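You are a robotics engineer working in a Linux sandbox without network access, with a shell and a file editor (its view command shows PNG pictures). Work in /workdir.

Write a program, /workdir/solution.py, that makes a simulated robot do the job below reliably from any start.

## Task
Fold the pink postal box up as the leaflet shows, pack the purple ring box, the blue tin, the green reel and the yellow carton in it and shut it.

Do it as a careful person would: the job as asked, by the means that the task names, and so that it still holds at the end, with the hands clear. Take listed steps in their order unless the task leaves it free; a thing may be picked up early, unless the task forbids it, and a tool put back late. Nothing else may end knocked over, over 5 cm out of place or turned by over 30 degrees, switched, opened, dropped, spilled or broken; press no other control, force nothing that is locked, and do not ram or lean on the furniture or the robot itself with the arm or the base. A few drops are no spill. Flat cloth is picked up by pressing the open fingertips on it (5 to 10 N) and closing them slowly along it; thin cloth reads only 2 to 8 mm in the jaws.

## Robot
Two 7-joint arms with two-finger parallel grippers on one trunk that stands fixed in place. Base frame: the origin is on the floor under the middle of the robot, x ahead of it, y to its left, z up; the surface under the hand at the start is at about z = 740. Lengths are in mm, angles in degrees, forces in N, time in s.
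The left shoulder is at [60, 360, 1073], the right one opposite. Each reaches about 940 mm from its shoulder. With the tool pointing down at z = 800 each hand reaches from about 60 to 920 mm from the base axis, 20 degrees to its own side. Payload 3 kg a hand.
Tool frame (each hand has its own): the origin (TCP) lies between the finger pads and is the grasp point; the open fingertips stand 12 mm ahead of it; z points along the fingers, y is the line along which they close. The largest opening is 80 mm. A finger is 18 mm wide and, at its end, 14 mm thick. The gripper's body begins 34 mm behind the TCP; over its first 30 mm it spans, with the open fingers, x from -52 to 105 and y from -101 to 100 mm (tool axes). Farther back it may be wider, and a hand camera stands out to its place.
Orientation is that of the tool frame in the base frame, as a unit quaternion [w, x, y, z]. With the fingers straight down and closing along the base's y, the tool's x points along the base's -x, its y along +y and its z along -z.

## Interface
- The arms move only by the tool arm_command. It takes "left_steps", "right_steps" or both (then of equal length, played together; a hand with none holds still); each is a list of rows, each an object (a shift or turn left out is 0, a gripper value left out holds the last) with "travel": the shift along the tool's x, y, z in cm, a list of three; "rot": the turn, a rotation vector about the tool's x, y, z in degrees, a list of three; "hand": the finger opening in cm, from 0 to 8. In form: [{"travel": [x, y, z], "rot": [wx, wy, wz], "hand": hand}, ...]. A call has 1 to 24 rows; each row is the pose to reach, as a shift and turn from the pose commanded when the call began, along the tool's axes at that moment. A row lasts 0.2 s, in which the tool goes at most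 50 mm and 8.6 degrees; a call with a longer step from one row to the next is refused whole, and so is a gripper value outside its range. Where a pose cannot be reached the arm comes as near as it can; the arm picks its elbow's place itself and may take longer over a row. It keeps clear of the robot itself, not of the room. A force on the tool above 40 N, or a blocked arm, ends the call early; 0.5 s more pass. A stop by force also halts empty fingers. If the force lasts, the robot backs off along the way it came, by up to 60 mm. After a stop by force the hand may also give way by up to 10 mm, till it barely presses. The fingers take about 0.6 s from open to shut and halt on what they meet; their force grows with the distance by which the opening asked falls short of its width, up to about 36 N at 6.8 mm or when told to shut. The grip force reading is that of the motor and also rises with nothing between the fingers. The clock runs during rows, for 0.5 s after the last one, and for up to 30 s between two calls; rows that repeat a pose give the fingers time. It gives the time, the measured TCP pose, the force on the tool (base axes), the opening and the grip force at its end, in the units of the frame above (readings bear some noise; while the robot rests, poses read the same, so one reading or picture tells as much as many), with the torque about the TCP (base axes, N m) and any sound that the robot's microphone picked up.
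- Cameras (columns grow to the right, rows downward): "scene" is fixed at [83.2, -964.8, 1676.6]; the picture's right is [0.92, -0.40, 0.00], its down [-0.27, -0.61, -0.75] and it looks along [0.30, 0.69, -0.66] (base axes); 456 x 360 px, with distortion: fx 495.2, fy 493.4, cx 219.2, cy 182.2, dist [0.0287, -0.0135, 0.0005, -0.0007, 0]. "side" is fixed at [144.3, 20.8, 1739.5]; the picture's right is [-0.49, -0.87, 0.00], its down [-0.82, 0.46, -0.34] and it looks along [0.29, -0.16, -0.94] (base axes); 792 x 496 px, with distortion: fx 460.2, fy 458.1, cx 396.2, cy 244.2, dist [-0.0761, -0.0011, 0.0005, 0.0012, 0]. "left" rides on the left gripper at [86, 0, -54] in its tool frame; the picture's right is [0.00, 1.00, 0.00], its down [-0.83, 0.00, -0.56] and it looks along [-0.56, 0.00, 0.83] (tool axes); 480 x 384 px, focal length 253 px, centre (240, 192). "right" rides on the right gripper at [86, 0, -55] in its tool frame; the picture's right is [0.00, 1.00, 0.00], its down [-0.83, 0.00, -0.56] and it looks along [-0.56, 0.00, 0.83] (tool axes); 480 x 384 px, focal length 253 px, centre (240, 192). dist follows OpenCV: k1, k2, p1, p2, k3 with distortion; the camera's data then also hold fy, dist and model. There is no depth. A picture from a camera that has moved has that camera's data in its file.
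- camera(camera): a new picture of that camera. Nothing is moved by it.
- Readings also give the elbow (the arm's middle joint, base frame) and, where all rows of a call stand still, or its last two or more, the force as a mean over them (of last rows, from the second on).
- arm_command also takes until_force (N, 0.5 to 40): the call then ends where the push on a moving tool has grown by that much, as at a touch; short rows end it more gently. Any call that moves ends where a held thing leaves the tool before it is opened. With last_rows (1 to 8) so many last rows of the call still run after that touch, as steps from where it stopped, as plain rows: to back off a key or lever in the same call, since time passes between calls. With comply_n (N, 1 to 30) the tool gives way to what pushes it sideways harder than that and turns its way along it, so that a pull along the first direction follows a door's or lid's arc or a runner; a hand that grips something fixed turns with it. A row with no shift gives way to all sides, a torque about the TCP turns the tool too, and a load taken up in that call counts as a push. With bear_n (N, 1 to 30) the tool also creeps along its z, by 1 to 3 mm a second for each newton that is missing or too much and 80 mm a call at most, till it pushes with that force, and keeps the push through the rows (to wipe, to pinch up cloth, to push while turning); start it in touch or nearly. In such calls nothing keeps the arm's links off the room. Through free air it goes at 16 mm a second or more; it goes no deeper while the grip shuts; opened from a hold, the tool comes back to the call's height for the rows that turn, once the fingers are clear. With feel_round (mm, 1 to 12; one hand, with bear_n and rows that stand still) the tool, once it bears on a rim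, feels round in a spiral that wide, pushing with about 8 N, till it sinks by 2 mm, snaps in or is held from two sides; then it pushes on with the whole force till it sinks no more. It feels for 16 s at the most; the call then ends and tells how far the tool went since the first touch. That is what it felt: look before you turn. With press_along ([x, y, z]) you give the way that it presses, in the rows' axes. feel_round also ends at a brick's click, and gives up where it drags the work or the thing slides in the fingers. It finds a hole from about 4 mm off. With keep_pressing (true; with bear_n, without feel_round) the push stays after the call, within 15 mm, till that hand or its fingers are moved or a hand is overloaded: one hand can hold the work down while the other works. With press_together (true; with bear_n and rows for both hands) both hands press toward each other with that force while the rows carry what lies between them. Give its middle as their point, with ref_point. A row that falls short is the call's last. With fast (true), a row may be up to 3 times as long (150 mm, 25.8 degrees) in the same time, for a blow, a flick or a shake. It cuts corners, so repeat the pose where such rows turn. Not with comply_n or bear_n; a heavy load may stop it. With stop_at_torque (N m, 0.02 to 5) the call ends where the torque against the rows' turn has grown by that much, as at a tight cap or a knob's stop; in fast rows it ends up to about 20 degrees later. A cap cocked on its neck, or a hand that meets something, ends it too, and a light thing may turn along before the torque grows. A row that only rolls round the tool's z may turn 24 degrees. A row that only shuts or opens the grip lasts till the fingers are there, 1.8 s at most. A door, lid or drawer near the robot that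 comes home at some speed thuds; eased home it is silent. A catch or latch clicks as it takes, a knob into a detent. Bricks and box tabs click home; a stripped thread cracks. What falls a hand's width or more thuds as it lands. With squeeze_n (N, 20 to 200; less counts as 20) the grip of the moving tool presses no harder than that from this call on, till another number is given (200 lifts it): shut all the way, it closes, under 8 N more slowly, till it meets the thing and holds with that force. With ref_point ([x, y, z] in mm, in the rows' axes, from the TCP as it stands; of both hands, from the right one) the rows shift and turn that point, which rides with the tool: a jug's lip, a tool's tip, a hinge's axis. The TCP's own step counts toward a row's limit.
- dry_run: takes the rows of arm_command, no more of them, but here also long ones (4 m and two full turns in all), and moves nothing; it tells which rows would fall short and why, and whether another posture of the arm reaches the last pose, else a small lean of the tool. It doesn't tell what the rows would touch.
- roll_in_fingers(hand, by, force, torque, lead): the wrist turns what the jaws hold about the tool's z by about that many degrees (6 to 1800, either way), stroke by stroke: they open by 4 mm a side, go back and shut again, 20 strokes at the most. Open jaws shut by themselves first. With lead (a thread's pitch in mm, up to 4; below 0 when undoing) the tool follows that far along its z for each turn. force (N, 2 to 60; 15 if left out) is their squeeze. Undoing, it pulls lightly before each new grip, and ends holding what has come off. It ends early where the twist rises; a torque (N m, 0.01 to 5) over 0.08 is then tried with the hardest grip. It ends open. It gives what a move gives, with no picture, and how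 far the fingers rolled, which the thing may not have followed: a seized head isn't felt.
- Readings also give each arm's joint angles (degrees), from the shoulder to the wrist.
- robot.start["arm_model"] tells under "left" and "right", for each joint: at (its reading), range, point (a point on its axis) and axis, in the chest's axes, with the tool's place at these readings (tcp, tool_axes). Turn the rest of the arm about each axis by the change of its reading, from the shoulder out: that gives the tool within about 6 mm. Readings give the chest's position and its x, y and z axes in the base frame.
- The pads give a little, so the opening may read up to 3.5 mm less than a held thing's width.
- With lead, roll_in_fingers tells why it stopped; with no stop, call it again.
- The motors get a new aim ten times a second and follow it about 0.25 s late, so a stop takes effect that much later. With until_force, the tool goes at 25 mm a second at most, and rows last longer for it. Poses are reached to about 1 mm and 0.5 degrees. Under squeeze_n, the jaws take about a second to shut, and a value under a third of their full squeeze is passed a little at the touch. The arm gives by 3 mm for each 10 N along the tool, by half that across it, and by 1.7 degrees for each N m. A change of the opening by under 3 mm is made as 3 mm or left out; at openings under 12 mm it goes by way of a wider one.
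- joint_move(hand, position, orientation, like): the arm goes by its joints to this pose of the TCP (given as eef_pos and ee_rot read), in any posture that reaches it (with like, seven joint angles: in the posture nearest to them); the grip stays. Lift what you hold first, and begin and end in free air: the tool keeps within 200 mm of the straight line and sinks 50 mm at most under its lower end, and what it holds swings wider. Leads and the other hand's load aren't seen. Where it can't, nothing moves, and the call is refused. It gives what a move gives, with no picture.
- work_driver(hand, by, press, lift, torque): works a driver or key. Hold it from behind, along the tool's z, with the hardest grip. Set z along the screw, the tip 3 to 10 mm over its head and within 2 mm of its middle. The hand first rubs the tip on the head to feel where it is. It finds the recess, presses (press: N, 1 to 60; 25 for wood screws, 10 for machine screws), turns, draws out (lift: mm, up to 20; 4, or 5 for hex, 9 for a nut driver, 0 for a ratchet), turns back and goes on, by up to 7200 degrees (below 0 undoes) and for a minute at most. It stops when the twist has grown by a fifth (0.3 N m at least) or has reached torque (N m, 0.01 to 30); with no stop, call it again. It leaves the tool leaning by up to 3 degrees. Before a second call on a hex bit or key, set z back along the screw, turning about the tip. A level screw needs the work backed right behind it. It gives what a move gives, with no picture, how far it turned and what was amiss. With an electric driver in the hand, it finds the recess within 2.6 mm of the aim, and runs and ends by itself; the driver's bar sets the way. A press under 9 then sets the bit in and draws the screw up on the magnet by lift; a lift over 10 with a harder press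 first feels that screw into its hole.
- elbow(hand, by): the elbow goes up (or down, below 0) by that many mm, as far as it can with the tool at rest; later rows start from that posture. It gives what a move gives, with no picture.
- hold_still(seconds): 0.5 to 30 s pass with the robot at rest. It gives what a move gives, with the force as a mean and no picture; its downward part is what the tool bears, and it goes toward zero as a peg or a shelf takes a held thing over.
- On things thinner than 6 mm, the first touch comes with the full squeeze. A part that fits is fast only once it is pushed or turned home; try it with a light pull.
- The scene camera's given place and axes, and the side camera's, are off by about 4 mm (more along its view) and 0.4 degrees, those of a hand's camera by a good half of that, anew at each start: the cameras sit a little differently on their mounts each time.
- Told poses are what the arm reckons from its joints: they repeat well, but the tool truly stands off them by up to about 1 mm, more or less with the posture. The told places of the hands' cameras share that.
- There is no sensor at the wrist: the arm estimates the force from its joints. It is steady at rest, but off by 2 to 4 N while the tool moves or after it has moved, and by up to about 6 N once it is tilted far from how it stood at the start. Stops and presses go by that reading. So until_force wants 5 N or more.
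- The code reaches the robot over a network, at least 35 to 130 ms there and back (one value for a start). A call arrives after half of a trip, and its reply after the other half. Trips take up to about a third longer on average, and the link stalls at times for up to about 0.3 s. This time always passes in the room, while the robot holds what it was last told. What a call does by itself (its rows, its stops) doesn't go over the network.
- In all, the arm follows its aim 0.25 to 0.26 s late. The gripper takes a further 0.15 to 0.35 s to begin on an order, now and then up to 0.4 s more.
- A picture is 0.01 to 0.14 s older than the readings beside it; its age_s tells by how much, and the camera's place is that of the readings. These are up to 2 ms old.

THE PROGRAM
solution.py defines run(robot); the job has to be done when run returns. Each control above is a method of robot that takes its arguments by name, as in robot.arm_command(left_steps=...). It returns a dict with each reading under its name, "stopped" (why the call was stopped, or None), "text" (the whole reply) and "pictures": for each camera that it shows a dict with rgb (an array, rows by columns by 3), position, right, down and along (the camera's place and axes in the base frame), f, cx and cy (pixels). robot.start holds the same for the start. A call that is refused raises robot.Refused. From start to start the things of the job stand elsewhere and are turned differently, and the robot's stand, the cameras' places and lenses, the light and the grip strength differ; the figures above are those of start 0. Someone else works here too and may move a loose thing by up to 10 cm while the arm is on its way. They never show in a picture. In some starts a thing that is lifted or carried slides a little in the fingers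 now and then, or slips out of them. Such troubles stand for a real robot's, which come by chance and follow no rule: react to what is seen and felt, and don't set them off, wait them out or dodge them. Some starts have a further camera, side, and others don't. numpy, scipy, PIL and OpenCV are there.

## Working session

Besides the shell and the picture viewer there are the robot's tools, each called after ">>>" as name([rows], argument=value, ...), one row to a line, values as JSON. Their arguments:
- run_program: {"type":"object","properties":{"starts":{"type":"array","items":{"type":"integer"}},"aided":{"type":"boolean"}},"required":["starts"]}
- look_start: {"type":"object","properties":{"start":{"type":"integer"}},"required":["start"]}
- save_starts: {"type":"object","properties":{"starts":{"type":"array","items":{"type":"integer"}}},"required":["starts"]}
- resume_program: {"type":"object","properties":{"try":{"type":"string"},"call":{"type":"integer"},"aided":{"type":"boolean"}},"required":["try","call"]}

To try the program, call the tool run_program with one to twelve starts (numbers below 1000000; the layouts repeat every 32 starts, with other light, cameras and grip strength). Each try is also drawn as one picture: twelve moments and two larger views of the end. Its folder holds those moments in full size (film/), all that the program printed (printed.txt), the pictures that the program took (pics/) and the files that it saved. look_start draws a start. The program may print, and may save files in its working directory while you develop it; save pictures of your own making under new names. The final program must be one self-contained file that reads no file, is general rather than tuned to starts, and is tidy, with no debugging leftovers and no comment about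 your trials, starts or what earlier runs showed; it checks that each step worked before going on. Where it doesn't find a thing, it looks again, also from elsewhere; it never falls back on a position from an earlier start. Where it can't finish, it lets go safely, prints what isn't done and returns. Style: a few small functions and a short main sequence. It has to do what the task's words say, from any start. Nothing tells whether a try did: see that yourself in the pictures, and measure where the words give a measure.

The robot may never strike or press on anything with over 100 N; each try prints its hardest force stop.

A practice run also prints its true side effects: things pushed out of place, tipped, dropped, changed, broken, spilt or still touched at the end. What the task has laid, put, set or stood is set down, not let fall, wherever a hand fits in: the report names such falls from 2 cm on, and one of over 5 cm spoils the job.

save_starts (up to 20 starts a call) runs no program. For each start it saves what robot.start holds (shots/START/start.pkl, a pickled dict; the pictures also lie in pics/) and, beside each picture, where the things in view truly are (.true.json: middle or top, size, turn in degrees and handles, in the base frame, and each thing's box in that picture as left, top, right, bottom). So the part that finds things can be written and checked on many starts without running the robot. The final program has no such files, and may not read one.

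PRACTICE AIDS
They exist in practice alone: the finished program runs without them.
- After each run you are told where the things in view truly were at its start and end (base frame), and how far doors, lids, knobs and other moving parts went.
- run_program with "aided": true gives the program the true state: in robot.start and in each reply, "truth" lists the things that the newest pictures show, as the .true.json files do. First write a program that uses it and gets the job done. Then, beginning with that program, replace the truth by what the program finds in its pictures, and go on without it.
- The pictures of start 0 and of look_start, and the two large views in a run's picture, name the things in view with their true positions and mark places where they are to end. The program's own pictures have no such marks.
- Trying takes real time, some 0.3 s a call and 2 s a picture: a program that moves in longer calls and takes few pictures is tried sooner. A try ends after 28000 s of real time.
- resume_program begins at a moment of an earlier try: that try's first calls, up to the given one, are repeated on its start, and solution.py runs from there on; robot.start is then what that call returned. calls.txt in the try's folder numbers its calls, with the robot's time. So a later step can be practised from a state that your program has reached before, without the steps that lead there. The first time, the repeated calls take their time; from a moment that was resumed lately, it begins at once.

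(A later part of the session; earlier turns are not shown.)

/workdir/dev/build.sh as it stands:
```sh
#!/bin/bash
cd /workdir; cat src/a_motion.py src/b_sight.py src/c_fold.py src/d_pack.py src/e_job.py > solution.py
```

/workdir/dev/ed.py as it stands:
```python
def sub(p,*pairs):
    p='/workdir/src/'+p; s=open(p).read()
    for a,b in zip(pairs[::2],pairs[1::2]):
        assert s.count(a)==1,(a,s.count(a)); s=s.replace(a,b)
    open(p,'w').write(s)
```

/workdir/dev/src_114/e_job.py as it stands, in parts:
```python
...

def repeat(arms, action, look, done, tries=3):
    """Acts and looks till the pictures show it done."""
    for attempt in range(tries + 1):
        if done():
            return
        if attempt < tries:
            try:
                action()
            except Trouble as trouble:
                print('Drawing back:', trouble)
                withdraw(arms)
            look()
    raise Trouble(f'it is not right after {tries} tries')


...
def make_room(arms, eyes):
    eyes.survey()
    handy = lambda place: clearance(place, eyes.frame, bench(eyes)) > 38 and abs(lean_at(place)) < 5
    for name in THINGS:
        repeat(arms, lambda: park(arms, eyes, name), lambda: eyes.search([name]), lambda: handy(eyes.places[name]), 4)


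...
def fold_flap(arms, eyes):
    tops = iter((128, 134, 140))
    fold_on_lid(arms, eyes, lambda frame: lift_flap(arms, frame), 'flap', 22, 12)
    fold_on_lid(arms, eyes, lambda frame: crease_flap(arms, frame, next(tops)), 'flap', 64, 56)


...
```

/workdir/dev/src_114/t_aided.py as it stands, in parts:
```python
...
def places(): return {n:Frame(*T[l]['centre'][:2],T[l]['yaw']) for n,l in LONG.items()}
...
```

>>> resume_program(try="114_start1006", call=227, aided=true)

```text
start 1006: the program ran to its end; ended at 590 s after 16 calls; force stops 0; side effects: none; picture: runs/120_start1006/film.png
truly, at the start (base frame, mm): pink postal box middle [600.0, -33.0, 741.0], turned -85.0 degrees; purple ring box middle [639.0, 249.0, 755.0], turned -45.0 degrees; pink postal box inside top [602.0, -32.0, 743.0], turned -85.0 degrees; blue tin middle [808.0, 219.0, 751.0], turned 43.0 degrees; green reel middle [537.0, -234.0, 750.0], turned 54.0 degrees; yellow carton middle [706.0, -257.0, 751.0], turned 175.0 degrees; pink postal box right front ear middle [521.0, -158.0, 741.0], turned to -0.0 degrees (shut 90.0, open 0.0); pink postal box right side middle [611.0, -150.0, 741.0], turned to 0.0 degrees (shut 90.0, open 0.0); pink postal box left back ear middle [676.0, 93.0, 741.0], turned to 0.0 degrees (shut 90.0, open 0.0); pink postal box left side middle [589.0, 85.0, 741.0], turned to 0.0 degrees (shut 90.0, open 0.0); pink postal box left lid wing middle [763.0, 91.0, 741.0], turned to 0.0 degrees (shut 90.0, open 0.0); pink postal box wall top middle [487.0, -43.0, 741.0], turned to -0.0 degrees (shut 90.0, open 0.0); pink postal box front wall middle [512.0, -41.0, 741.0], turned to -0.0 degrees (shut 90.0, open 0.0); pink postal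 box inner wall middle [463.0, -45.0, 741.0], turned to 0.0 degrees (shut 90.0, open 0.0); pink postal box left front ear middle [499.0, 77.0, 741.0], turned to -0.0 degrees (shut 90.0, open 0.0); pink postal box right back ear middle [698.0, -142.0, 741.0], turned to 0.0 degrees (shut 90.0, open 0.0)
truly, at the end (base frame, mm): pink postal box middle [519.0, -39.0, 782.0], turned -90.0 degrees; purple ring box middle [571.0, 345.0, 755.0], turned 0.0 degrees; pink postal box inside top [521.0, -39.0, 783.0], turned -90.0 degrees; green reel middle [522.0, -426.0, 750.0], turned 40.0 degrees; yellow carton middle [671.0, -426.0, 751.0], turned -90.0 degrees; pink postal box lid flap middle [753.0, -40.0, 749.0], turned to 24.2 degrees (shut 90.0, open 0.0); pink postal box lid middle [676.0, -39.0, 742.0], turned to -0.0 degrees (shut 90.0, open 0.0); pink postal box left lid wing middle [679.0, 69.0, 742.0], turned to 1.1 degrees (shut 90.0, open 0.0); pink postal box left back ear middle [583.0, 33.0, 760.0], turned to 87.6 degrees (shut 90.0, open 0.0); pink postal box back wall middle [593.0, -39.0, 742.0], turned to 38.0 degrees (shut 90.0, open 0.0); pink postal box left side middle [532.0, 58.0, 800.0], turned to 90.0 degrees (shut 90.0, open 0.0); pink postal box right lid wing middle [678.0, -147.0, 742.0], turned to 0.1 degrees (shut 90.0, open 0.0); pink postal box right back ear middle [582.0, -111.0, 760.0], turned to 88.2 degrees (shut 90.0, open 0.0); leaflet middle [978.0, -14.0, 873.0], turned -87.0 degrees; pink postal box wall top middle [495.0, -38.0, 855.0], turned to 90.2 degrees (shut 90.0, open 0.0); pink postal box inner wall middle [485.0, -38.0, 836.0], turned to 88.9 degrees (shut 90.0, open 0.0)
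truly, parts that move: pink postal box right front ear turns from 90 (shut) to 0 (open) degrees: -0 at the start, -0 to -0 on the way, -0 at the end; pink postal box right side turns from 90 (shut) to 0 (open) degrees: 0 at the start, 0 to 89.2 on the way, 89.2 at the end; pink postal box left back ear turns from 90 (shut) to 0 (open) degrees: 0 at the start, 0 to 87.6 on the way, 87.6 at the end; pink postal box left side turns from 90 (shut) to 0 (open) degrees: 0 at the start, 0 to 90 on the way, 90 at the end; pink postal box left lid wing turns from 90 (shut) to 0 (open) degrees: 0 at the start, 0 to 1.1 on the way, 1.1 at the end; pink postal box wall top turns from 90 (shut) to 0 (open) degrees: -0 at the start, -0 to 90.2 on the way, 90.2 at the end; pink postal box front wall turns from 90 (shut) to 0 (open) degrees: -0 at the start, -0 to 89.3 on the way, 89.3 at the end; pink postal box inner wall turns from 90 (shut) to 0 (open) degrees: 0 at the start, 0 to 88.9 on the way, 88.9 at the end
start R 52.0 287.9 103.6 F 2 0 0 | L -49.9 172.6 105.1 F 1 -1 0 | [505.5, -39.9, -89.8, 38.0, 0.4]
j3 21 -2 R 52.5 258.3 39.8 F 0 0 1 | L -50.5 171.1 33.3 F 1 -2 1 | [505.5, -39.9, -89.8, 38.0, 0.4]
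j3 21 2 R 52.2 287.2 13.6 F 1 -2 3 | L -50.3 171.8 17.1 F -5 -13 27 | [505.5, -39.9, -89.8, 38.0, 0.4]
j3 21 3 R 51.8 291.2 91.4 F 0 0 0 | L -49.4 171.4 17.2 F -3 -12 27 | [504.5, -38.5, -90.4, 38.0, 24.2]
j3 24 3 R 51.8 291.7 91.0 F 0 0 1 | L -50.4 171.1 103.9 F 1 -1 -1 | [504.5, -38.5, -90.4, 38.0, 24.2]
```

>>> resume_program(try="114_start1006", call=250, aided=true)

```text
start 1006: the program ran to its end; ended at 648 s after 16 calls; force stops 0; side effects: none; picture: runs/121_start1006/film.png
truly, at the start (base frame, mm): pink postal box middle [600.0, -33.0, 741.0], turned -85.0 degrees; purple ring box middle [639.0, 249.0, 755.0], turned -45.0 degrees; pink postal box inside top [602.0, -32.0, 743.0], turned -85.0 degrees; blue tin middle [808.0, 219.0, 751.0], turned 43.0 degrees; green reel middle [537.0, -234.0, 750.0], turned 54.0 degrees; yellow carton middle [706.0, -257.0, 751.0], turned 175.0 degrees; pink postal box right front ear middle [521.0, -158.0, 741.0], turned to -0.0 degrees (shut 90.0, open 0.0); pink postal box right side middle [611.0, -150.0, 741.0], turned to 0.0 degrees (shut 90.0, open 0.0); pink postal box left back ear middle [676.0, 93.0, 741.0], turned to 0.0 degrees (shut 90.0, open 0.0); pink postal box left side middle [589.0, 85.0, 741.0], turned to 0.0 degrees (shut 90.0, open 0.0); pink postal box left lid wing middle [763.0, 91.0, 741.0], turned to 0.0 degrees (shut 90.0, open 0.0); pink postal box wall top middle [487.0, -43.0, 741.0], turned to -0.0 degrees (shut 90.0, open 0.0); pink postal box front wall middle [512.0, -41.0, 741.0], turned to -0.0 degrees (shut 90.0, open 0.0); pink postal box inner wall middle [463.0, -45.0, 741.0], turned to 0.0 degrees (shut 90.0, open 0.0); pink postal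 box left front ear middle [499.0, 77.0, 741.0], turned to -0.0 degrees (shut 90.0, open 0.0); pink postal box right back ear middle [698.0, -142.0, 741.0], turned to 0.0 degrees (shut 90.0, open 0.0)
truly, at the end (base frame, mm): pink postal box middle [510.0, -26.0, 782.0], turned -94.0 degrees; purple ring box middle [571.0, 345.0, 755.0], turned 0.0 degrees; pink postal box inside top [512.0, -27.0, 782.0], turned -94.0 degrees; green reel middle [522.0, -426.0, 750.0], turned 40.0 degrees; yellow carton middle [671.0, -426.0, 751.0], turned -90.0 degrees; pink postal box lid flap middle [744.0, -43.0, 749.0], turned to 25.9 degrees (shut 90.0, open 0.0); pink postal box lid middle [667.0, -38.0, 742.0], turned to -0.0 degrees (shut 90.0, open 0.0); pink postal box left lid wing middle [677.0, 70.0, 742.0], turned to 1.1 degrees (shut 90.0, open 0.0); pink postal box left back ear middle [579.0, 41.0, 760.0], turned to 87.6 degrees (shut 90.0, open 0.0); pink postal box back wall middle [584.0, -32.0, 742.0], turned to 37.4 degrees (shut 90.0, open 0.0); pink postal box left side middle [530.0, 69.0, 799.0], turned to 90.0 degrees (shut 90.0, open 0.0); pink postal box right lid wing middle [662.0, -146.0, 742.0], turned to 0.1 degrees (shut 90.0, open 0.0); pink postal box right back ear middle [569.0, -103.0, 760.0], turned to 88.2 degrees (shut 90.0, open 0.0); pink postal box wall top middle [486.0, -25.0, 855.0], turned to 90.2 degrees (shut 90.0, open 0.0); pink postal box inner wall middle [476.0, -24.0, 836.0], turned to 88.9 degrees (shut 90.0, open 0.0); leaflet middle [978.0, -14.0, 873.0], turned -87.0 degrees
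truly, parts that move: pink postal box right front ear turns from 90 (shut) to 0 (open) degrees: -0 at the start, -0 to -0 on the way, -0 at the end; pink postal box right side turns from 90 (shut) to 0 (open) degrees: 0 at the start, 0 to 89.2 on the way, 89.2 at the end; pink postal box left back ear turns from 90 (shut) to 0 (open) degrees: 0 at the start, 0 to 87.6 on the way, 87.6 at the end; pink postal box left side turns from 90 (shut) to 0 (open) degrees: 0 at the start, 0 to 90 on the way, 90 at the end; pink postal box left lid wing turns from 90 (shut) to 0 (open) degrees: 0 at the start, 0 to 1.1 on the way, 1.1 at the end; pink postal box wall top turns from 90 (shut) to 0 (open) degrees: -0 at the start, -0 to 90.2 on the way, 90.2 at the end; pink postal box front wall turns from 90 (shut) to 0 (open) degrees: -0 at the start, -0 to 89.3 on the way, 89.3 at the end; pink postal box inner wall turns from 90 (shut) to 0 (open) degrees: 0 at the start, 0 to 88.9 on the way, 88.9 at the end
start R 52.0 287.9 101.8 F -1 1 0 | L -49.1 171.9 113.2 F 0 0 -2 | [497.0, -26.5, -93.8, 37.0, 0.4]
j3 23 -5 R 52.2 258.5 40.7 F -2 1 2 | L -50.2 171.5 33.9 F 2 1 0 | [497.0, -26.5, -93.8, 37.0, 0.4]
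j3 22 0 R 52.1 287.6 13.6 F 1 0 2 | L -49.9 172.0 17.1 F -2 -8 25 | [497.4, -26.6, -93.6, 37.0, 0.4]
j3 23 1 R 51.9 291.4 93.6 F -2 0 0 | L -49.4 171.9 17.1 F -2 -10 25 | [496.6, -25.5, -94.1, 37.0, 25.9]
j3 25 1 R 52.0 292.5 92.5 F -3 0 0 | L -50.6 171.2 104.0 F 0 -1 -2 | [496.6, -25.5, -94.1, 37.0, 25.9]
```

```bash
cd /workdir && python3 - <<'E'
import sys; sys.path.insert(0,'dev')
from ed import sub
sub('e_job.py',"done, tries=3):","done, tries=4):",
"tops = iter((128, 134, 140))","tops = iter((128, 132, 136, 140))",
"lambda: handy(eyes.places[name]), 4)","lambda: handy(eyes.places[name]))")
E
bash dev/build.sh; python3 -m pyflakes solution.py; awk 'length>120' solution.py; md5sum solution.py
```

```text
cf973307b9d75867b546c2eb9d6ab722  solution.py
python3.13: No module named pyflakes
```

>>> run_program(starts=[1008,1009,1010,1011,1012,1013,1014,1015,1016,1017])

```text
start 1008: the program ran to its end; ended at 983 s after 387 calls; force stops 0; side effects: none; picture: runs/122_start1008/film.png
truly, at the start (base frame, mm): pink postal box middle [537.0, -146.0, 741.0], turned -94.0 degrees; purple ring box middle [636.0, 58.0, 755.0], turned 116.0 degrees; pink postal box inside top [538.0, -146.0, 743.0], turned -94.0 degrees; blue tin middle [612.0, 184.0, 751.0], turned 28.0 degrees; green reel middle [546.0, -335.0, 750.0], turned -8.0 degrees; yellow carton middle [645.0, -336.0, 751.0], turned -37.0 degrees; pink postal box left back ear middle [633.0, -35.0, 741.0], turned to 0.0 degrees (shut 90.0, open 0.0); pink postal box left lid wing middle [718.0, -51.0, 741.0], turned to 0.0 degrees (shut 90.0, open 0.0); pink postal box left side middle [545.0, -28.0, 741.0], turned to 0.0 degrees (shut 90.0, open 0.0); pink postal box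 right front ear middle [438.0, -257.0, 741.0], turned to -0.0 degrees (shut 90.0, open 0.0); pink postal box right side middle [528.0, -264.0, 741.0], turned to 0.0 degrees (shut 90.0, open 0.0); pink postal box front wall middle [448.0, -140.0, 741.0], turned to -0.0 degrees (shut 90.0, open 0.0); pink postal box wall top middle [424.0, -138.0, 741.0], turned to -0.0 degrees (shut 90.0, open 0.0); pink postal box right back ear middle [615.0, -270.0, 741.0], turned to 0.0 degrees (shut 90.0, open 0.0); pink postal box inner wall middle [399.0, -136.0, 741.0], turned to 0.0 degrees (shut 90.0, open 0.0); pink postal box left front ear middle [455.0, -22.0, 741.0], turned to -0.0 degrees (shut 90.0, open 0.0)
truly, at the end (base frame, mm): pink postal box middle [499.0, -41.0, 741.0], turned 0.0 degrees; purple ring box middle [463.0, -7.0, 758.0], turned -179.0 degrees; pink postal box inside top [499.0, -39.0, 743.0], turned 0.0 degrees; blue tin middle [463.0, -60.0, 754.0], turned 140.0 degrees; green reel middle [536.0, -12.0, 753.0], turned 71.0 degrees; yellow carton middle [534.0, -56.0, 754.0], turned 0.0 degrees; pink postal box wall top middle [498.0, -104.0, 785.0], turned to 89.6 degrees (shut 90.0, open 0.0); pink postal box left front ear middle [429.0, -104.0, 763.0], turned to 89.5 degrees (shut 90.0, open 0.0); pink postal box left back ear middle [427.0, 23.0, 763.0], turned to 89.3 degrees (shut 90.0, open 0.0); pink postal box front wall middle [498.0, -108.0, 763.0], turned to 89.3 degrees (shut 90.0, open 0.0); pink postal box back wall middle [499.0, 27.0, 763.0], turned to 87.2 degrees (shut 90.0, open 0.0); pink postal box inner wall middle [498.0, -100.0, 763.0], turned to 89.4 degrees (shut 90.0, open 0.0); pink postal box lid flap middle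 [498.0, -96.0, 764.0], turned to 85.2 degrees (shut 90.0, open 0.0); pink postal box lid middle [499.0, -34.0, 783.0], turned to 94.3 degrees (shut 90.0, open 0.0); pink postal box left lid wing middle [407.0, -36.0, 767.0], turned to 92.6 degrees (shut 90.0, open 0.0); pink postal box right front ear middle [568.0, -104.0, 763.0], turned to 89.5 degrees (shut 90.0, open 0.0)
truly, parts that move: pink postal box left back ear turns from 90 (shut) to 0 (open) degrees: 0 at the start, 0 to 152.9 on the way, 89.3 at the end; pink postal box left lid wing turns from 90 (shut) to 0 (open) degrees: 0 at the start, 0 to 165.7 on the way, 92.6 at the end; pink postal box left side turns from 90 (shut) to 0 (open) degrees: 0 at the start, 0 to 132.9 on the way, 89.6 at the end; pink postal box right front ear turns from 90 (shut) to 0 (open) degrees: -0 at the start, -0 to 152.4 on the way, 89.5 at the end; pink postal box right side turns from 90 (shut) to 0 (open) degrees: 0 at the start, 0 to 132.4 on the way, 89.4 at the end; pink postal box front wall turns from 90 (shut) to 0 (open) degrees: -0 at the start, -0 to 91.6 on the way, 89.3 at the end; pink postal box wall top turns from 90 (shut) to 0 (open) degrees: -0 at the start, -0 to 89.9 on the way, 89.6 at the end; pink postal box right back ear turns from 90 (shut) to 0 (open) degrees: 0 at the start, 0 to 152.6 on the way, 89.3 at the end
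Drawing back: stopped in row 8 (left hand): the held thing left the tool; the commanded pose is now the measured one
Drawing back: stopped in row 6 (left hand): the held thing left the tool; the commanded pose is now the measured one
The box is folded, packed and shut.

start 1009: the program ran to its end; ended at 1032 s after 412 calls; force stops 0; side effects: none; picture: runs/122_start1009/film.png
truly, at the start (base frame, mm): pink postal box middle [598.0, 66.0, 741.0], turned -83.0 degrees; purple ring box middle [458.0, 253.0, 755.0], turned 53.0 degrees; pink postal box inside top [600.0, 67.0, 743.0], turned -83.0 degrees; blue tin middle [761.0, 478.0, 751.0], turned 63.0 degrees; green reel middle [717.0, -141.0, 750.0], turned -174.0 degrees; yellow carton middle [575.0, -221.0, 751.0], turned -95.0 degrees; pink postal box left front ear middle [494.0, 172.0, 741.0], turned to -0.0 degrees (shut 90.0, open 0.0); pink postal box left side middle [583.0, 184.0, 741.0], turned to 0.0 degrees (shut 90.0, open 0.0); pink postal box front wall middle [511.0, 55.0, 741.0], turned to -0.0 degrees (shut 90.0, open 0.0); pink postal box wall top middle [486.0, 52.0, 741.0], turned to -0.0 degrees (shut 90.0, open 0.0); pink postal box left back ear middle [670.0, 194.0, 741.0], turned to 0.0 degrees (shut 90.0, open 0.0); pink postal box inner wall middle [462.0, 49.0, 741.0], turned to 0.0 degrees (shut 90.0, open 0.0); pink postal box right front ear middle [524.0, -62.0, 741.0], turned to -0.0 degrees (shut 90.0, open 0.0); pink postal box back wall middle [686.0, 77.0, 741.0], turned to -0.0 degrees (shut 90.0, open 0.0); pink postal box right side middle [613.0, -51.0, 741.0], turned to 0.0 degrees (shut 90.0, open 0.0); pink postal box left lid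 wing middle [757.0, 195.0, 741.0], turned to 0.0 degrees (shut 90.0, open 0.0)
truly, at the end (base frame, mm): pink postal box middle [512.0, -42.0, 741.0], turned -1.0 degrees; purple ring box middle [476.0, -7.0, 758.0], turned 180.0 degrees; pink postal box inside top [512.0, -41.0, 743.0], turned -1.0 degrees; blue tin middle [476.0, -60.0, 754.0], turned 170.0 degrees; green reel middle [551.0, -12.0, 753.0], turned -114.0 degrees; pink postal box wall top middle [511.0, -106.0, 785.0], turned to 89.2 degrees (shut 90.0, open 0.0); pink postal box left front ear middle [441.0, -105.0, 763.0], turned to 89.5 degrees (shut 90.0, open 0.0); pink postal box left back ear middle [440.0, 22.0, 763.0], turned to 89.3 degrees (shut 90.0, open 0.0); pink postal box lid flap middle [511.0, -98.0, 768.0], turned to 86.9 degrees (shut 90.0, open 0.0); pink postal box front wall middle [511.0, -109.0, 763.0], turned to 89.3 degrees (shut 90.0, open 0.0); pink postal box inner wall middle [511.0, -102.0, 764.0], turned to 89.9 degrees (shut 90.0, open 0.0); pink postal box back wall middle [513.0, 25.0, 763.0], turned to 87.0 degrees (shut 90.0, open 0.0); pink postal box lid middle [512.0, -35.0, 785.0], turned to 92.5 degrees (shut 90.0, open 0.0); pink postal box left lid wing middle [421.0, -37.0, 769.0], turned to 93.3 degrees (shut 90.0, open 0.0); pink postal box right front ear middle [581.0, -107.0, 763.0], turned to 89.5 degrees (shut 90.0, open 0.0); pink postal box right back ear middle [585.0, 20.0, 763.0], turned to 89.3 degrees (shut 90.0, open 0.0)
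truly, parts that move: pink postal box left front ear turns from 90 (shut) to 0 (open) degrees: -0 at the start, -0 to 151.9 on the way, 89.5 at the end; pink postal box left side turns from 90 (shut) to 0 (open) degrees: 0 at the start, 0 to 131.7 on the way, 89.4 at the end; pink postal box front wall turns from 90 (shut) to 0 (open) degrees: -0 at the start, -0 to 91.4 on the way, 89.3 at the end; pink postal box wall top turns from 90 (shut) to 0 (open) degrees: -0 at the start, -0 to 89.4 on the way, 89.2 at the end; pink postal box left back ear turns from 90 (shut) to 0 (open) degrees: 0 at the start, 0 to 152.2 on the way, 89.3 at the end; pink postal box inner wall turns from 90 (shut) to 0 (open) degrees: 0 at the start, 0 to 109.4 on the way, 89.9 at the end; pink postal box right front ear turns from 90 (shut) to 0 (open) degrees: -0 at the start, -0 to 149.7 on the way, 89.5 at the end; pink postal box back wall turns from 90 (shut) to 0 (open) degrees: -0 at the start, -0.2 to 90.6 on the way, 87 at the end
The box is folded, packed and shut.

start 1010: the program ran to its end; ended at 925 s after 352 calls; force stops 0; side effects: none; picture: runs/122_start1010/film.png
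truly, at the start (base frame, mm): pink postal box middle [553.0, -151.0, 741.0], turned -79.0 degrees; purple ring box middle [574.0, 59.0, 755.0], turned 126.0 degrees; pink postal box inside top [555.0, -151.0, 743.0], turned -79.0 degrees; blue tin middle [807.0, 254.0, 751.0], turned 90.0 degrees; green reel middle [513.0, -455.0, 750.0], turned -8.0 degrees; yellow carton middle [774.0, -406.0, 751.0], turned -143.0 degrees; pink postal box right front ear middle [487.0, -284.0, 741.0], turned to -0.0 degrees (shut 90.0, open 0.0); pink postal box inner wall middle [418.0, -178.0, 741.0], turned to -0.0 degrees (shut 90.0, open 0.0); pink postal box wall top middle [442.0, -173.0, 741.0], turned to -0.0 degrees (shut 90.0, open 0.0); pink postal box front wall middle [466.0, -168.0, 741.0], turned to -0.0 degrees (shut 90.0, open 0.0); pink postal box left back ear middle [616.0, -18.0, 741.0], turned to 0.0 degrees (shut 90.0, open 0.0); pink postal box left lid wing middle [703.0, -11.0, 741.0], turned to 0.0 degrees (shut 90.0, open 0.0); pink postal box right side middle [576.0, -267.0, 741.0], turned to 0.0 degrees (shut 90.0, open 0.0); pink postal box left side middle [530.0, -35.0, 741.0], turned to 0.0 degrees (shut 90.0, open 0.0); pink postal box right back ear middle [662.0, -250.0, 741.0], turned to 0.0 degrees (shut 90.0, open 0.0); pink postal box left front ear middle [441.0, -53.0, 741.0], turned to -0.0 degrees (shut 90.0, open 0.0)
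truly, at the end (base frame, mm): pink postal box middle [515.0, -40.0, 741.0], turned 1.0 degrees; purple ring box middle [478.0, -6.0, 758.0], turned -89.0 degrees; pink postal box inside top [515.0, -38.0, 743.0], turned 1.0 degrees; blue tin middle [479.0, -57.0, 754.0], turned -166.0 degrees; green reel middle [552.0, -12.0, 753.0], turned 78.0 degrees; yellow carton middle [551.0, -56.0, 754.0], turned 0.0 degrees; pink postal box wall top middle [516.0, -104.0, 785.0], turned to 88.6 degrees (shut 90.0, open 0.0); pink postal box left front ear middle [446.0, -104.0, 763.0], turned to 89.5 degrees (shut 90.0, open 0.0); pink postal box left back ear middle [442.0, 22.0, 763.0], turned to 89.3 degrees (shut 90.0, open 0.0); pink postal box front wall middle [516.0, -107.0, 763.0], turned to 89.3 degrees (shut 90.0, open 0.0); pink postal box lid flap middle [516.0, -95.0, 767.0], turned to 86.4 degrees (shut 90.0, open 0.0); pink postal box back wall middle [514.0, 28.0, 763.0], turned to 87.0 degrees (shut 90.0, open 0.0); pink postal box inner wall middle [516.0, -100.0, 764.0], turned to 90.5 degrees (shut 90.0, open 0.0); pink postal box lid middle [515.0, -33.0, 784.0], turned to 93.0 degrees (shut 90.0, open 0.0); pink postal box left lid wing middle [424.0, -37.0, 768.0], turned to 92.0 degrees (shut 90.0, open 0.0); pink postal box right front ear middle [586.0, -102.0, 763.0], turned to 89.5 degrees (shut 90.0, open 0.0)
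truly, parts that move: pink postal box right front ear turns from 90 (shut) to 0 (open) degrees: -0 at the start, -0 to 152.6 on the way, 89.5 at the end; pink postal box inner wall turns from 90 (shut) to 0 (open) degrees: -0 at the start, -0 to 109.4 on the way, 90.5 at the end; pink postal box wall top turns from 90 (shut) to 0 (open) degrees: -0 at the start, -0 to 88.7 on the way, 88.6 at the end; pink postal box front wall turns from 90 (shut) to 0 (open) degrees: -0 at the start, -0 to 91.6 on the way, 89.3 at the end; pink postal box left back ear turns from 90 (shut) to 0 (open) degrees: 0 at the start, 0 to 152.3 on the way, 89.3 at the end; pink postal box left lid wing turns from 90 (shut) to 0 (open) degrees: 0 at the start, 0 to 164.5 on the way, 92 at the end; pink postal box right side turns from 90 (shut) to 0 (open) degrees: 0 at the start, 0 to 133 on the way, 89.1 at the end; pink postal box left side turns from 90 (shut) to 0 (open) degrees: 0 at the start, 0 to 132.7 on the way, 89.4 at the end
The box is folded, packed and shut.

start 1011: the program ran to its end; ended at 1085 s after 425 calls; force stops 0; side effects: none; picture: runs/122_start1011/film.png
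truly, at the start (base frame, mm): pink postal box middle [670.0, 46.0, 741.0], turned 76.0 degrees; purple ring box middle [538.0, 281.0, 755.0], turned -113.0 degrees; pink postal box inside top [668.0, 47.0, 743.0], turned 76.0 degrees; blue tin middle [819.0, 208.0, 751.0], turned -178.0 degrees; green reel middle [588.0, -171.0, 750.0], turned 64.0 degrees; yellow carton middle [514.0, -269.0, 751.0], turned -63.0 degrees; pink postal box right back ear middle [613.0, 182.0, 741.0], turned to 0.0 degrees (shut 90.0, open 0.0); pink postal box right lid wing middle [527.0, 193.0, 741.0], turned to 0.0 degrees (shut 90.0, open 0.0); pink postal box left side middle [641.0, -69.0, 741.0], turned to 0.0 degrees (shut 90.0, open 0.0); pink postal box right side middle [698.0, 161.0, 741.0], turned to 0.0 degrees (shut 90.0, open 0.0); pink postal box left front ear middle [729.0, -90.0, 741.0], turned to -0.0 degrees (shut 90.0, open 0.0); pink postal box left back ear middle [556.0, -47.0, 741.0], turned to 0.0 degrees (shut 90.0, open 0.0); pink postal box back wall middle [584.0, 67.0, 741.0], turned to -0.0 degrees (shut 90.0, open 0.0); pink postal box lid middle [503.0, 88.0, 741.0], turned to -0.0 degrees (shut 90.0, open 0.0); pink postal box right front ear middle [786.0, 139.0, 741.0], turned to -0.0 degrees (shut 90.0, open 0.0); pink postal box left lid wing middle [475.0, -17.0, 741.0], turned to 0.0 degrees (shut 90.0, open 0.0)
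truly, at the end (base frame, mm): pink postal box middle [572.0, -38.0, 741.0], turned 0.0 degrees; purple ring box middle [536.0, -6.0, 758.0], turned 0.0 degrees; pink postal box inside top [572.0, -37.0, 743.0], turned 0.0 degrees; blue tin middle [536.0, -57.0, 754.0], turned -62.0 degrees; green reel middle [608.0, -10.0, 753.0], turned 124.0 degrees; yellow carton middle [607.0, -55.0, 754.0], turned 0.0 degrees; pink postal box wall top middle [572.0, -102.0, 785.0], turned to 87.5 degrees (shut 90.0, open 0.0); pink postal box left front ear middle [502.0, -101.0, 763.0], turned to 89.5 degrees (shut 90.0, open 0.0); pink postal box left back ear middle [500.0, 26.0, 763.0], turned to 89.3 degrees (shut 90.0, open 0.0); pink postal box front wall middle [572.0, -105.0, 763.0], turned to 89.3 degrees (shut 90.0, open 0.0); pink postal box back wall middle [572.0, 29.0, 763.0], turned to 87.2 degrees (shut 90.0, open 0.0); pink postal box inner wall middle [572.0, -98.0, 764.0], turned to 91.5 degrees (shut 90.0, open 0.0); pink postal box lid flap middle [572.0, -93.0, 763.0], turned to 84.7 degrees (shut 90.0, open 0.0); pink postal box lid middle [572.0, -31.0, 782.0], turned to 94.8 degrees (shut 90.0, open 0.0); pink postal box left lid wing middle [481.0, -33.0, 766.0], turned to 93.4 degrees (shut 90.0, open 0.0); pink postal box right front ear middle [641.0, -102.0, 763.0], turned to 89.5 degrees (shut 90.0, open 0.0)
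truly, parts that move: pink postal box right back ear turns from 90 (shut) to 0 (open) degrees: 0 at the start, 0 to 153.1 on the way, 89.4 at the end; pink postal box right lid wing turns from 90 (shut) to 0 (open) degrees: 0 at the start, 0 to 164.5 on the way, 92 at the end; pink postal box left side turns from 90 (shut) to 0 (open) degrees: 0 at the start, 0 to 131.2 on the way, 90 at the end; pink postal box right side turns from 90 (shut) to 0 (open) degrees: 0 at the start, 0 to 132.2 on the way, 89.5 at the end; pink postal box left front ear turns from 90 (shut) to 0 (open) degrees: -0 at the start, -0 to 152.2 on the way, 89.5 at the end; pink postal box left back ear turns from 90 (shut) to 0 (open) degrees: 0 at the start, 0 to 151.9 on the way, 89.3 at the end; pink postal box back wall turns from 90 (shut) to 0 (open) degrees: -0 at the start, -0.2 to 90.6 on the way, 87.2 at the end; pink postal box lid turns from 90 (shut) to 0 (open) degrees: -0 at the start, -0.2 to 94.8 on the way, 94.8 at the end
The box is folded, packed and shut.

start 1012: the program ran to its end; ended at 1014 s after 399 calls; force stops 0; side effects: none; picture: runs/122_start1012/film.png
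truly, at the start (base frame, mm): pink postal box middle [607.0, -99.0, 741.0], turned -95.0 degrees; purple ring box middle [691.0, 208.0, 755.0], turned 66.0 degrees; pink postal box inside top [608.0, -100.0, 743.0], turned -95.0 degrees; blue tin middle [736.0, 125.0, 751.0], turned -72.0 degrees; green reel middle [616.0, -460.0, 750.0], turned 57.0 degrees; yellow carton middle [706.0, -287.0, 751.0], turned -171.0 degrees; pink postal box right front ear middle [506.0, -209.0, 741.0], turned to -0.0 degrees (shut 90.0, open 0.0); pink postal box left front ear middle [527.0, 26.0, 741.0], turned to -0.0 degrees (shut 90.0, open 0.0); pink postal box left side middle [617.0, 18.0, 741.0], turned to 0.0 degrees (shut 90.0, open 0.0); pink postal box right side middle [596.0, -217.0, 741.0], turned to 0.0 degrees (shut 90.0, open 0.0); pink postal box wall top middle [494.0, -90.0, 741.0], turned to -0.0 degrees (shut 90.0, open 0.0); pink postal box inner wall middle [469.0, -88.0, 741.0], turned to 0.0 degrees (shut 90.0, open 0.0); pink postal box front wall middle [519.0, -92.0, 741.0], turned to -0.0 degrees (shut 90.0, open 0.0); pink postal box left back ear middle [704.0, 11.0, 741.0], turned to 0.0 degrees (shut 90.0, open 0.0); pink postal box right back ear middle [684.0, -224.0, 741.0], turned to 0.0 degrees (shut 90.0, open 0.0); pink postal box back wall middle [694.0, -107.0, 741.0], turned to -0.0 degrees (shut 90.0, open 0.0)
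truly, at the end (base frame, mm): pink postal box middle [517.0, -42.0, 741.0], turned 0.0 degrees; purple ring box middle [482.0, -8.0, 758.0], turned 180.0 degrees; pink postal box inside top [517.0, -41.0, 743.0], turned 0.0 degrees; blue tin middle [481.0, -59.0, 754.0], turned 42.0 degrees; green reel middle [554.0, -14.0, 753.0], turned 134.0 degrees; yellow carton middle [553.0, -58.0, 754.0], turned 0.0 degrees; pink postal box wall top middle [516.0, -106.0, 785.0], turned to 88.0 degrees (shut 90.0, open 0.0); pink postal box left front ear middle [447.0, -105.0, 763.0], turned to 89.5 degrees (shut 90.0, open 0.0); pink postal box left back ear middle [445.0, 22.0, 763.0], turned to 89.3 degrees (shut 90.0, open 0.0); pink postal box front wall middle [516.0, -109.0, 763.0], turned to 89.3 degrees (shut 90.0, open 0.0); pink postal box back wall middle [517.0, 25.0, 763.0], turned to 87.1 degrees (shut 90.0, open 0.0); pink postal box inner wall middle [516.0, -102.0, 764.0], turned to 91.1 degrees (shut 90.0, open 0.0); pink postal box lid flap middle [516.0, -98.0, 765.0], turned to 85.6 degrees (shut 90.0, open 0.0); pink postal box lid middle [517.0, -35.0, 783.0], turned to 93.9 degrees (shut 90.0, open 0.0); pink postal box left lid wing middle [425.0, -37.0, 767.0], turned to 91.8 degrees (shut 90.0, open 0.0); pink postal box right front ear middle [586.0, -106.0, 763.0], turned to 89.5 degrees (shut 90.0, open 0.0)
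truly, parts that move: pink postal box right front ear turns from 90 (shut) to 0 (open) degrees: -0 at the start, -0 to 153 on the way, 89.5 at the end; pink postal box left front ear turns from 90 (shut) to 0 (open) degrees: -0 at the start, -0 to 155.6 on the way, 89.5 at the end; pink postal box left side turns from 90 (shut) to 0 (open) degrees: 0 at the start, 0 to 133.8 on the way, 89.9 at the end; pink postal box right side turns from 90 (shut) to 0 (open) degrees: 0 at the start, 0 to 131 on the way, 89.3 at the end; pink postal box wall top turns from 90 (shut) to 0 (open) degrees: -0 at the start, -0 to 88.3 on the way, 88 at the end; pink postal box inner wall turns from 90 (shut) to 0 (open) degrees: 0 at the start, 0 to 109 on the way, 91.1 at the end; pink postal box front wall turns from 90 (shut) to 0 (open) degrees: -0 at the start, -0 to 91.6 on the way, 89.3 at the end; pink postal box left back ear turns from 90 (shut) to 0 (open) degrees: 0 at the start, 0 to 152.4 on the way, 89.3 at the end
The box is folded, packed and shut.

start 1013: the program ran to its end; ended at 985 s after 369 calls; force stops 0; side effects: none; picture: runs/122_start1013/film.png
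truly, at the start (base frame, mm): pink postal box middle [452.0, -53.0, 741.0], turned -123.0 degrees; purple ring box middle [601.0, 224.0, 755.0], turned -172.0 degrees; pink postal box inside top [453.0, -54.0, 743.0], turned -123.0 degrees; blue tin middle [713.0, 70.0, 751.0], turned 21.0 degrees; green reel middle [375.0, -304.0, 750.0], turned 24.0 degrees; yellow carton middle [499.0, -427.0, 751.0], turned -107.0 degrees; pink postal box left side middle [516.0, 46.0, 741.0], turned to 0.0 degrees (shut 90.0, open 0.0); pink postal box left back ear middle [590.0, -2.0, 741.0], turned to 0.0 degrees (shut 90.0, open 0.0); pink postal box left front ear middle [440.0, 95.0, 741.0], turned to -0.0 degrees (shut 90.0, open 0.0); pink postal box left lid wing middle [657.0, -57.0, 741.0], turned to 0.0 degrees (shut 90.0, open 0.0); pink postal box back wall middle [526.0, -101.0, 741.0], turned to -0.0 degrees (shut 90.0, open 0.0); pink postal box front wall middle [378.0, -5.0, 741.0], turned to -0.0 degrees (shut 90.0, open 0.0); pink postal box right lid wing middle [539.0, -238.0, 741.0], turned to 0.0 degrees (shut 90.0, open 0.0); pink postal box wall top middle [357.0, 8.0, 741.0], turned to -0.0 degrees (shut 90.0, open 0.0); pink postal box inner wall middle [337.0, 22.0, 741.0], turned to -0.0 degrees (shut 90.0, open 0.0); pink postal box lid middle [596.0, -146.0, 741.0], turned to -0.0 degrees (shut 90.0, open 0.0)
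truly, at the end (base frame, mm): pink postal box middle [499.0, -41.0, 741.0], turned 0.0 degrees; purple ring box middle [462.0, -9.0, 758.0], turned -90.0 degrees; pink postal box inside top [499.0, -39.0, 743.0], turned 0.0 degrees; green reel middle [535.0, -13.0, 753.0], turned 87.0 degrees; yellow carton middle [535.0, -58.0, 754.0], turned 0.0 degrees; pink postal box wall top middle [498.0, -104.0, 785.0], turned to 90.1 degrees (shut 90.0, open 0.0); pink postal box left front ear middle [429.0, -104.0, 763.0], turned to 89.5 degrees (shut 90.0, open 0.0); pink postal box left back ear middle [427.0, 23.0, 763.0], turned to 89.3 degrees (shut 90.0, open 0.0); pink postal box front wall middle [498.0, -107.0, 763.0], turned to 89.3 degrees (shut 90.0, open 0.0); pink postal box back wall middle [499.0, 27.0, 763.0], turned to 87.1 degrees (shut 90.0, open 0.0); pink postal box lid flap middle [499.0, -96.0, 766.0], turned to 86.0 degrees (shut 90.0, open 0.0); pink postal box inner wall middle [499.0, -100.0, 763.0], turned to 88.9 degrees (shut 90.0, open 0.0); pink postal box lid middle [499.0, -33.0, 784.0], turned to 93.5 degrees (shut 90.0, open 0.0); pink postal box left lid wing middle [408.0, -36.0, 768.0], turned to 94.0 degrees (shut 90.0, open 0.0); pink postal box right front ear middle [568.0, -104.0, 763.0], turned to 89.5 degrees (shut 90.0, open 0.0); pink postal box right back ear middle [571.0, 23.0, 763.0], turned to 89.3 degrees (shut 90.0, open 0.0)
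truly, parts that move: pink postal box left side turns from 90 (shut) to 0 (open) degrees: 0 at the start, 0 to 133.7 on the way, 89.5 at the end; pink postal box left back ear turns from 90 (shut) to 0 (open) degrees: 0 at the start, 0 to 154.9 on the way, 89.3 at the end; pink postal box left front ear turns from 90 (shut) to 0 (open) degrees: -0 at the start, -0 to 154.7 on the way, 89.5 at the end; pink postal box left lid wing turns from 90 (shut) to 0 (open) degrees: 0 at the start, 0 to 167.1 on the way, 94 at the end; pink postal box back wall turns from 90 (shut) to 0 (open) degrees: -0 at the start, -0.2 to 90.6 on the way, 87.1 at the end; pink postal box front wall turns from 90 (shut) to 0 (open) degrees: -0 at the start, -0 to 91.6 on the way, 89.3 at the end; pink postal box right lid wing turns from 90 (shut) to 0 (open) degrees: 0 at the start, 0 to 168.4 on the way, 94.2 at the end; pink postal box wall top turns from 90 (shut) to 0 (open) degrees: -0 at the start, -0 to 90.5 on the way, 90.1 at the end
The box is folded, packed and shut.

start 1014: the program ran to its end; ended at 1004 s after 392 calls; force stops 0; side effects: none; picture: runs/122_start1014/film.png
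truly, at the start (base frame, mm): pink postal box middle [580.0, -26.0, 741.0], turned -88.0 degrees; purple ring box middle [626.0, 265.0, 755.0], turned -69.0 degrees; pink postal box inside top [581.0, -26.0, 743.0], turned -88.0 degrees; blue tin middle [763.0, 136.0, 751.0], turned -147.0 degrees; green reel middle [684.0, -227.0, 750.0], turned -128.0 degrees; yellow carton middle [505.0, -239.0, 751.0], turned 91.0 degrees; pink postal box right side middle [584.0, -144.0, 741.0], turned to 0.0 degrees (shut 90.0, open 0.0); pink postal box right front ear middle [494.0, -147.0, 741.0], turned to -0.0 degrees (shut 90.0, open 0.0); pink postal box right back ear middle [672.0, -140.0, 741.0], turned to 0.0 degrees (shut 90.0, open 0.0); pink postal box left back ear middle [662.0, 96.0, 741.0], turned to 0.0 degrees (shut 90.0, open 0.0); pink postal box left side middle [575.0, 92.0, 741.0], turned to 0.0 degrees (shut 90.0, open 0.0); pink postal box left lid wing middle [749.0, 89.0, 741.0], turned to 0.0 degrees (shut 90.0, open 0.0); pink postal box left front ear middle [485.0, 88.0, 741.0], turned to -0.0 degrees (shut 90.0, open 0.0); pink postal box right lid wing middle [758.0, -127.0, 741.0], turned to 0.0 degrees (shut 90.0, open 0.0); pink postal box back wall middle [668.0, -22.0, 741.0], turned to -0.0 degrees (shut 90.0, open 0.0); pink postal box front wall middle [491.0, -29.0, 741.0], turned to -0.0 degrees (shut 90.0, open 0.0)
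truly, at the end (base frame, mm): pink postal box middle [519.0, -39.0, 741.0], turned 1.0 degrees; purple ring box middle [483.0, -4.0, 758.0], turned 1.0 degrees; pink postal box inside top [519.0, -38.0, 743.0], turned 1.0 degrees; blue tin middle [484.0, -58.0, 754.0], turned -48.0 degrees; green reel middle [558.0, -12.0, 753.0], turned -57.0 degrees; yellow carton middle [557.0, -56.0, 754.0], turned -179.0 degrees; pink postal box wall top middle [520.0, -103.0, 785.0], turned to 90.0 degrees (shut 90.0, open 0.0); pink postal box left front ear middle [450.0, -103.0, 763.0], turned to 89.5 degrees (shut 90.0, open 0.0); pink postal box left back ear middle [446.0, 24.0, 763.0], turned to 89.3 degrees (shut 90.0, open 0.0); pink postal box back wall middle [518.0, 28.0, 763.0], turned to 87.2 degrees (shut 90.0, open 0.0); pink postal box front wall middle [520.0, -106.0, 763.0], turned to 89.3 degrees (shut 90.0, open 0.0); pink postal box inner wall middle [520.0, -99.0, 763.0], turned to 89.1 degrees (shut 90.0, open 0.0); pink postal box lid flap middle [520.0, -94.0, 764.0], turned to 85.0 degrees (shut 90.0, open 0.0); pink postal box lid middle [519.0, -32.0, 783.0], turned to 94.5 degrees (shut 90.0, open 0.0); pink postal box left lid wing middle [428.0, -35.0, 767.0], turned to 93.4 degrees (shut 90.0, open 0.0); pink postal box right back ear middle [591.0, 25.0, 763.0], turned to 89.3 degrees (shut 90.0, open 0.0)
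truly, parts that move: pink postal box right side turns from 90 (shut) to 0 (open) degrees: 0 at the start, 0 to 131.2 on the way, 89.4 at the end; pink postal box right front ear turns from 90 (shut) to 0 (open) degrees: -0 at the start, -0 to 153 on the way, 89.5 at the end; pink postal box right back ear turns from 90 (shut) to 0 (open) degrees: 0 at the start, 0 to 152.6 on the way, 89.3 at the end; pink postal box left back ear turns from 90 (shut) to 0 (open) degrees: 0 at the start, -0.2 to 152 on the way, 89.3 at the end; pink postal box left side turns from 90 (shut) to 0 (open) degrees: 0 at the start, 0 to 134.2 on the way, 89.9 at the end; pink postal box left lid wing turns from 90 (shut) to 0 (open) degrees: 0 at the start, 0 to 167.2 on the way, 93.4 at the end; pink postal box left front ear turns from 90 (shut) to 0 (open) degrees: -0 at the start, -0.2 to 154.1 on the way, 89.5 at the end; pink postal box right lid wing turns from 90 (shut) to 0 (open) degrees: 0 at the start, 0 to 165.5 on the way, 92.7 at the end
Drawing back: the thing is not in the fingers
The box is folded, packed and shut.

start 1015: the program ran to its end; ended at 923 s after 366 calls; force stops 0; side effects: none; picture: runs/122_start1015/film.png
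truly, at the start (base frame, mm): pink postal box middle [618.0, -105.0, 741.0], turned -114.0 degrees; purple ring box middle [695.0, 182.0, 755.0], turned -34.0 degrees; pink postal box inside top [620.0, -105.0, 743.0], turned -114.0 degrees; blue tin middle [503.0, 89.0, 751.0], turned -172.0 degrees; green reel middle [768.0, -376.0, 750.0], turned 98.0 degrees; yellow carton middle [662.0, -354.0, 751.0], turned -129.0 degrees; pink postal box left side middle [667.0, 3.0, 741.0], turned to 0.0 degrees (shut 90.0, open 0.0); pink postal box left front ear middle [584.0, 40.0, 741.0], turned to -0.0 degrees (shut 90.0, open 0.0); pink postal box right front ear middle [488.0, -175.0, 741.0], turned to -0.0 degrees (shut 90.0, open 0.0); pink postal box right side middle [570.0, -212.0, 741.0], turned to 0.0 degrees (shut 90.0, open 0.0); pink postal box left back ear middle [747.0, -33.0, 741.0], turned to 0.0 degrees (shut 90.0, open 0.0); pink postal box right back ear middle [650.0, -248.0, 741.0], turned to 0.0 degrees (shut 90.0, open 0.0); pink postal box front wall middle [538.0, -68.0, 741.0], turned to -0.0 degrees (shut 90.0, open 0.0); pink postal box wall top middle [515.0, -58.0, 741.0], turned to -0.0 degrees (shut 90.0, open 0.0); pink postal box inner wall middle [493.0, -48.0, 741.0], turned to 0.0 degrees (shut 90.0, open 0.0); pink postal box left lid wing middle [821.0, -78.0, 741.0], turned to 0.0 degrees (shut 90.0, open 0.0)
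truly, at the end (base frame, mm): pink postal box middle [573.0, -39.0, 741.0], turned 0.0 degrees; purple ring box middle [537.0, -3.0, 758.0], turned 90.0 degrees; pink postal box inside top [573.0, -37.0, 743.0], turned 0.0 degrees; blue tin middle [537.0, -57.0, 754.0], turned -52.0 degrees; green reel middle [611.0, -11.0, 753.0], turned 178.0 degrees; yellow carton middle [609.0, -56.0, 754.0], turned 0.0 degrees; pink postal box wall top middle [573.0, -103.0, 785.0], turned to 88.8 degrees (shut 90.0, open 0.0); pink postal box left front ear middle [503.0, -103.0, 763.0], turned to 89.5 degrees (shut 90.0, open 0.0); pink postal box left back ear middle [500.0, 24.0, 763.0], turned to 89.3 degrees (shut 90.0, open 0.0); pink postal box back wall middle [572.0, 29.0, 763.0], turned to 87.2 degrees (shut 90.0, open 0.0); pink postal box front wall middle [573.0, -106.0, 763.0], turned to 89.3 degrees (shut 90.0, open 0.0); pink postal box inner wall middle [573.0, -99.0, 764.0], turned to 90.3 degrees (shut 90.0, open 0.0); pink postal box lid flap middle [573.0, -94.0, 764.0], turned to 85.2 degrees (shut 90.0, open 0.0); pink postal box lid middle [573.0, -32.0, 783.0], turned to 94.3 degrees (shut 90.0, open 0.0); pink postal box left lid wing middle [481.0, -35.0, 767.0], turned to 90.3 degrees (shut 90.0, open 0.0); pink postal box right front ear middle [642.0, -102.0, 763.0], turned to 89.5 degrees (shut 90.0, open 0.0)
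truly, parts that move: pink postal box left side turns from 90 (shut) to 0 (open) degrees: 0 at the start, 0 to 131.9 on the way, 89.7 at the end; pink postal box left front ear turns from 90 (shut) to 0 (open) degrees: -0 at the start, -0 to 152.5 on the way, 89.5 at the end; pink postal box right front ear turns from 90 (shut) to 0 (open) degrees: -0 at the start, -0 to 152.8 on the way, 89.5 at the end; pink postal box right side turns from 90 (shut) to 0 (open) degrees: 0 at the start, 0 to 133.8 on the way, 89.4 at the end; pink postal box left back ear turns from 90 (shut) to 0 (open) degrees: 0 at the start, 0 to 150.5 on the way, 89.3 at the end; pink postal box right back ear turns from 90 (shut) to 0 (open) degrees: 0 at the start, 0 to 152.6 on the way, 89.3 at the end; pink postal box front wall turns from 90 (shut) to 0 (open) degrees: -0 at the start, -0 to 91.5 on the way, 89.3 at the end; pink postal box wall top turns from 90 (shut) to 0 (open) degrees: -0 at the start, -0 to 89 on the way, 88.8 at the end
Drawing back: stopped in row 8 (left hand): the held thing left the tool; the commanded pose is now the measured one
Drawing back: stopped in row 9 (left hand): the held thing left the tool; the commanded pose is now the measured one
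The box is folded, packed and shut.

start 1016: the program ran to its end; ended at 284 s after 123 calls; force stops 1, the hardest at 40 N; side effects: none; picture: runs/122_start1016/film.png
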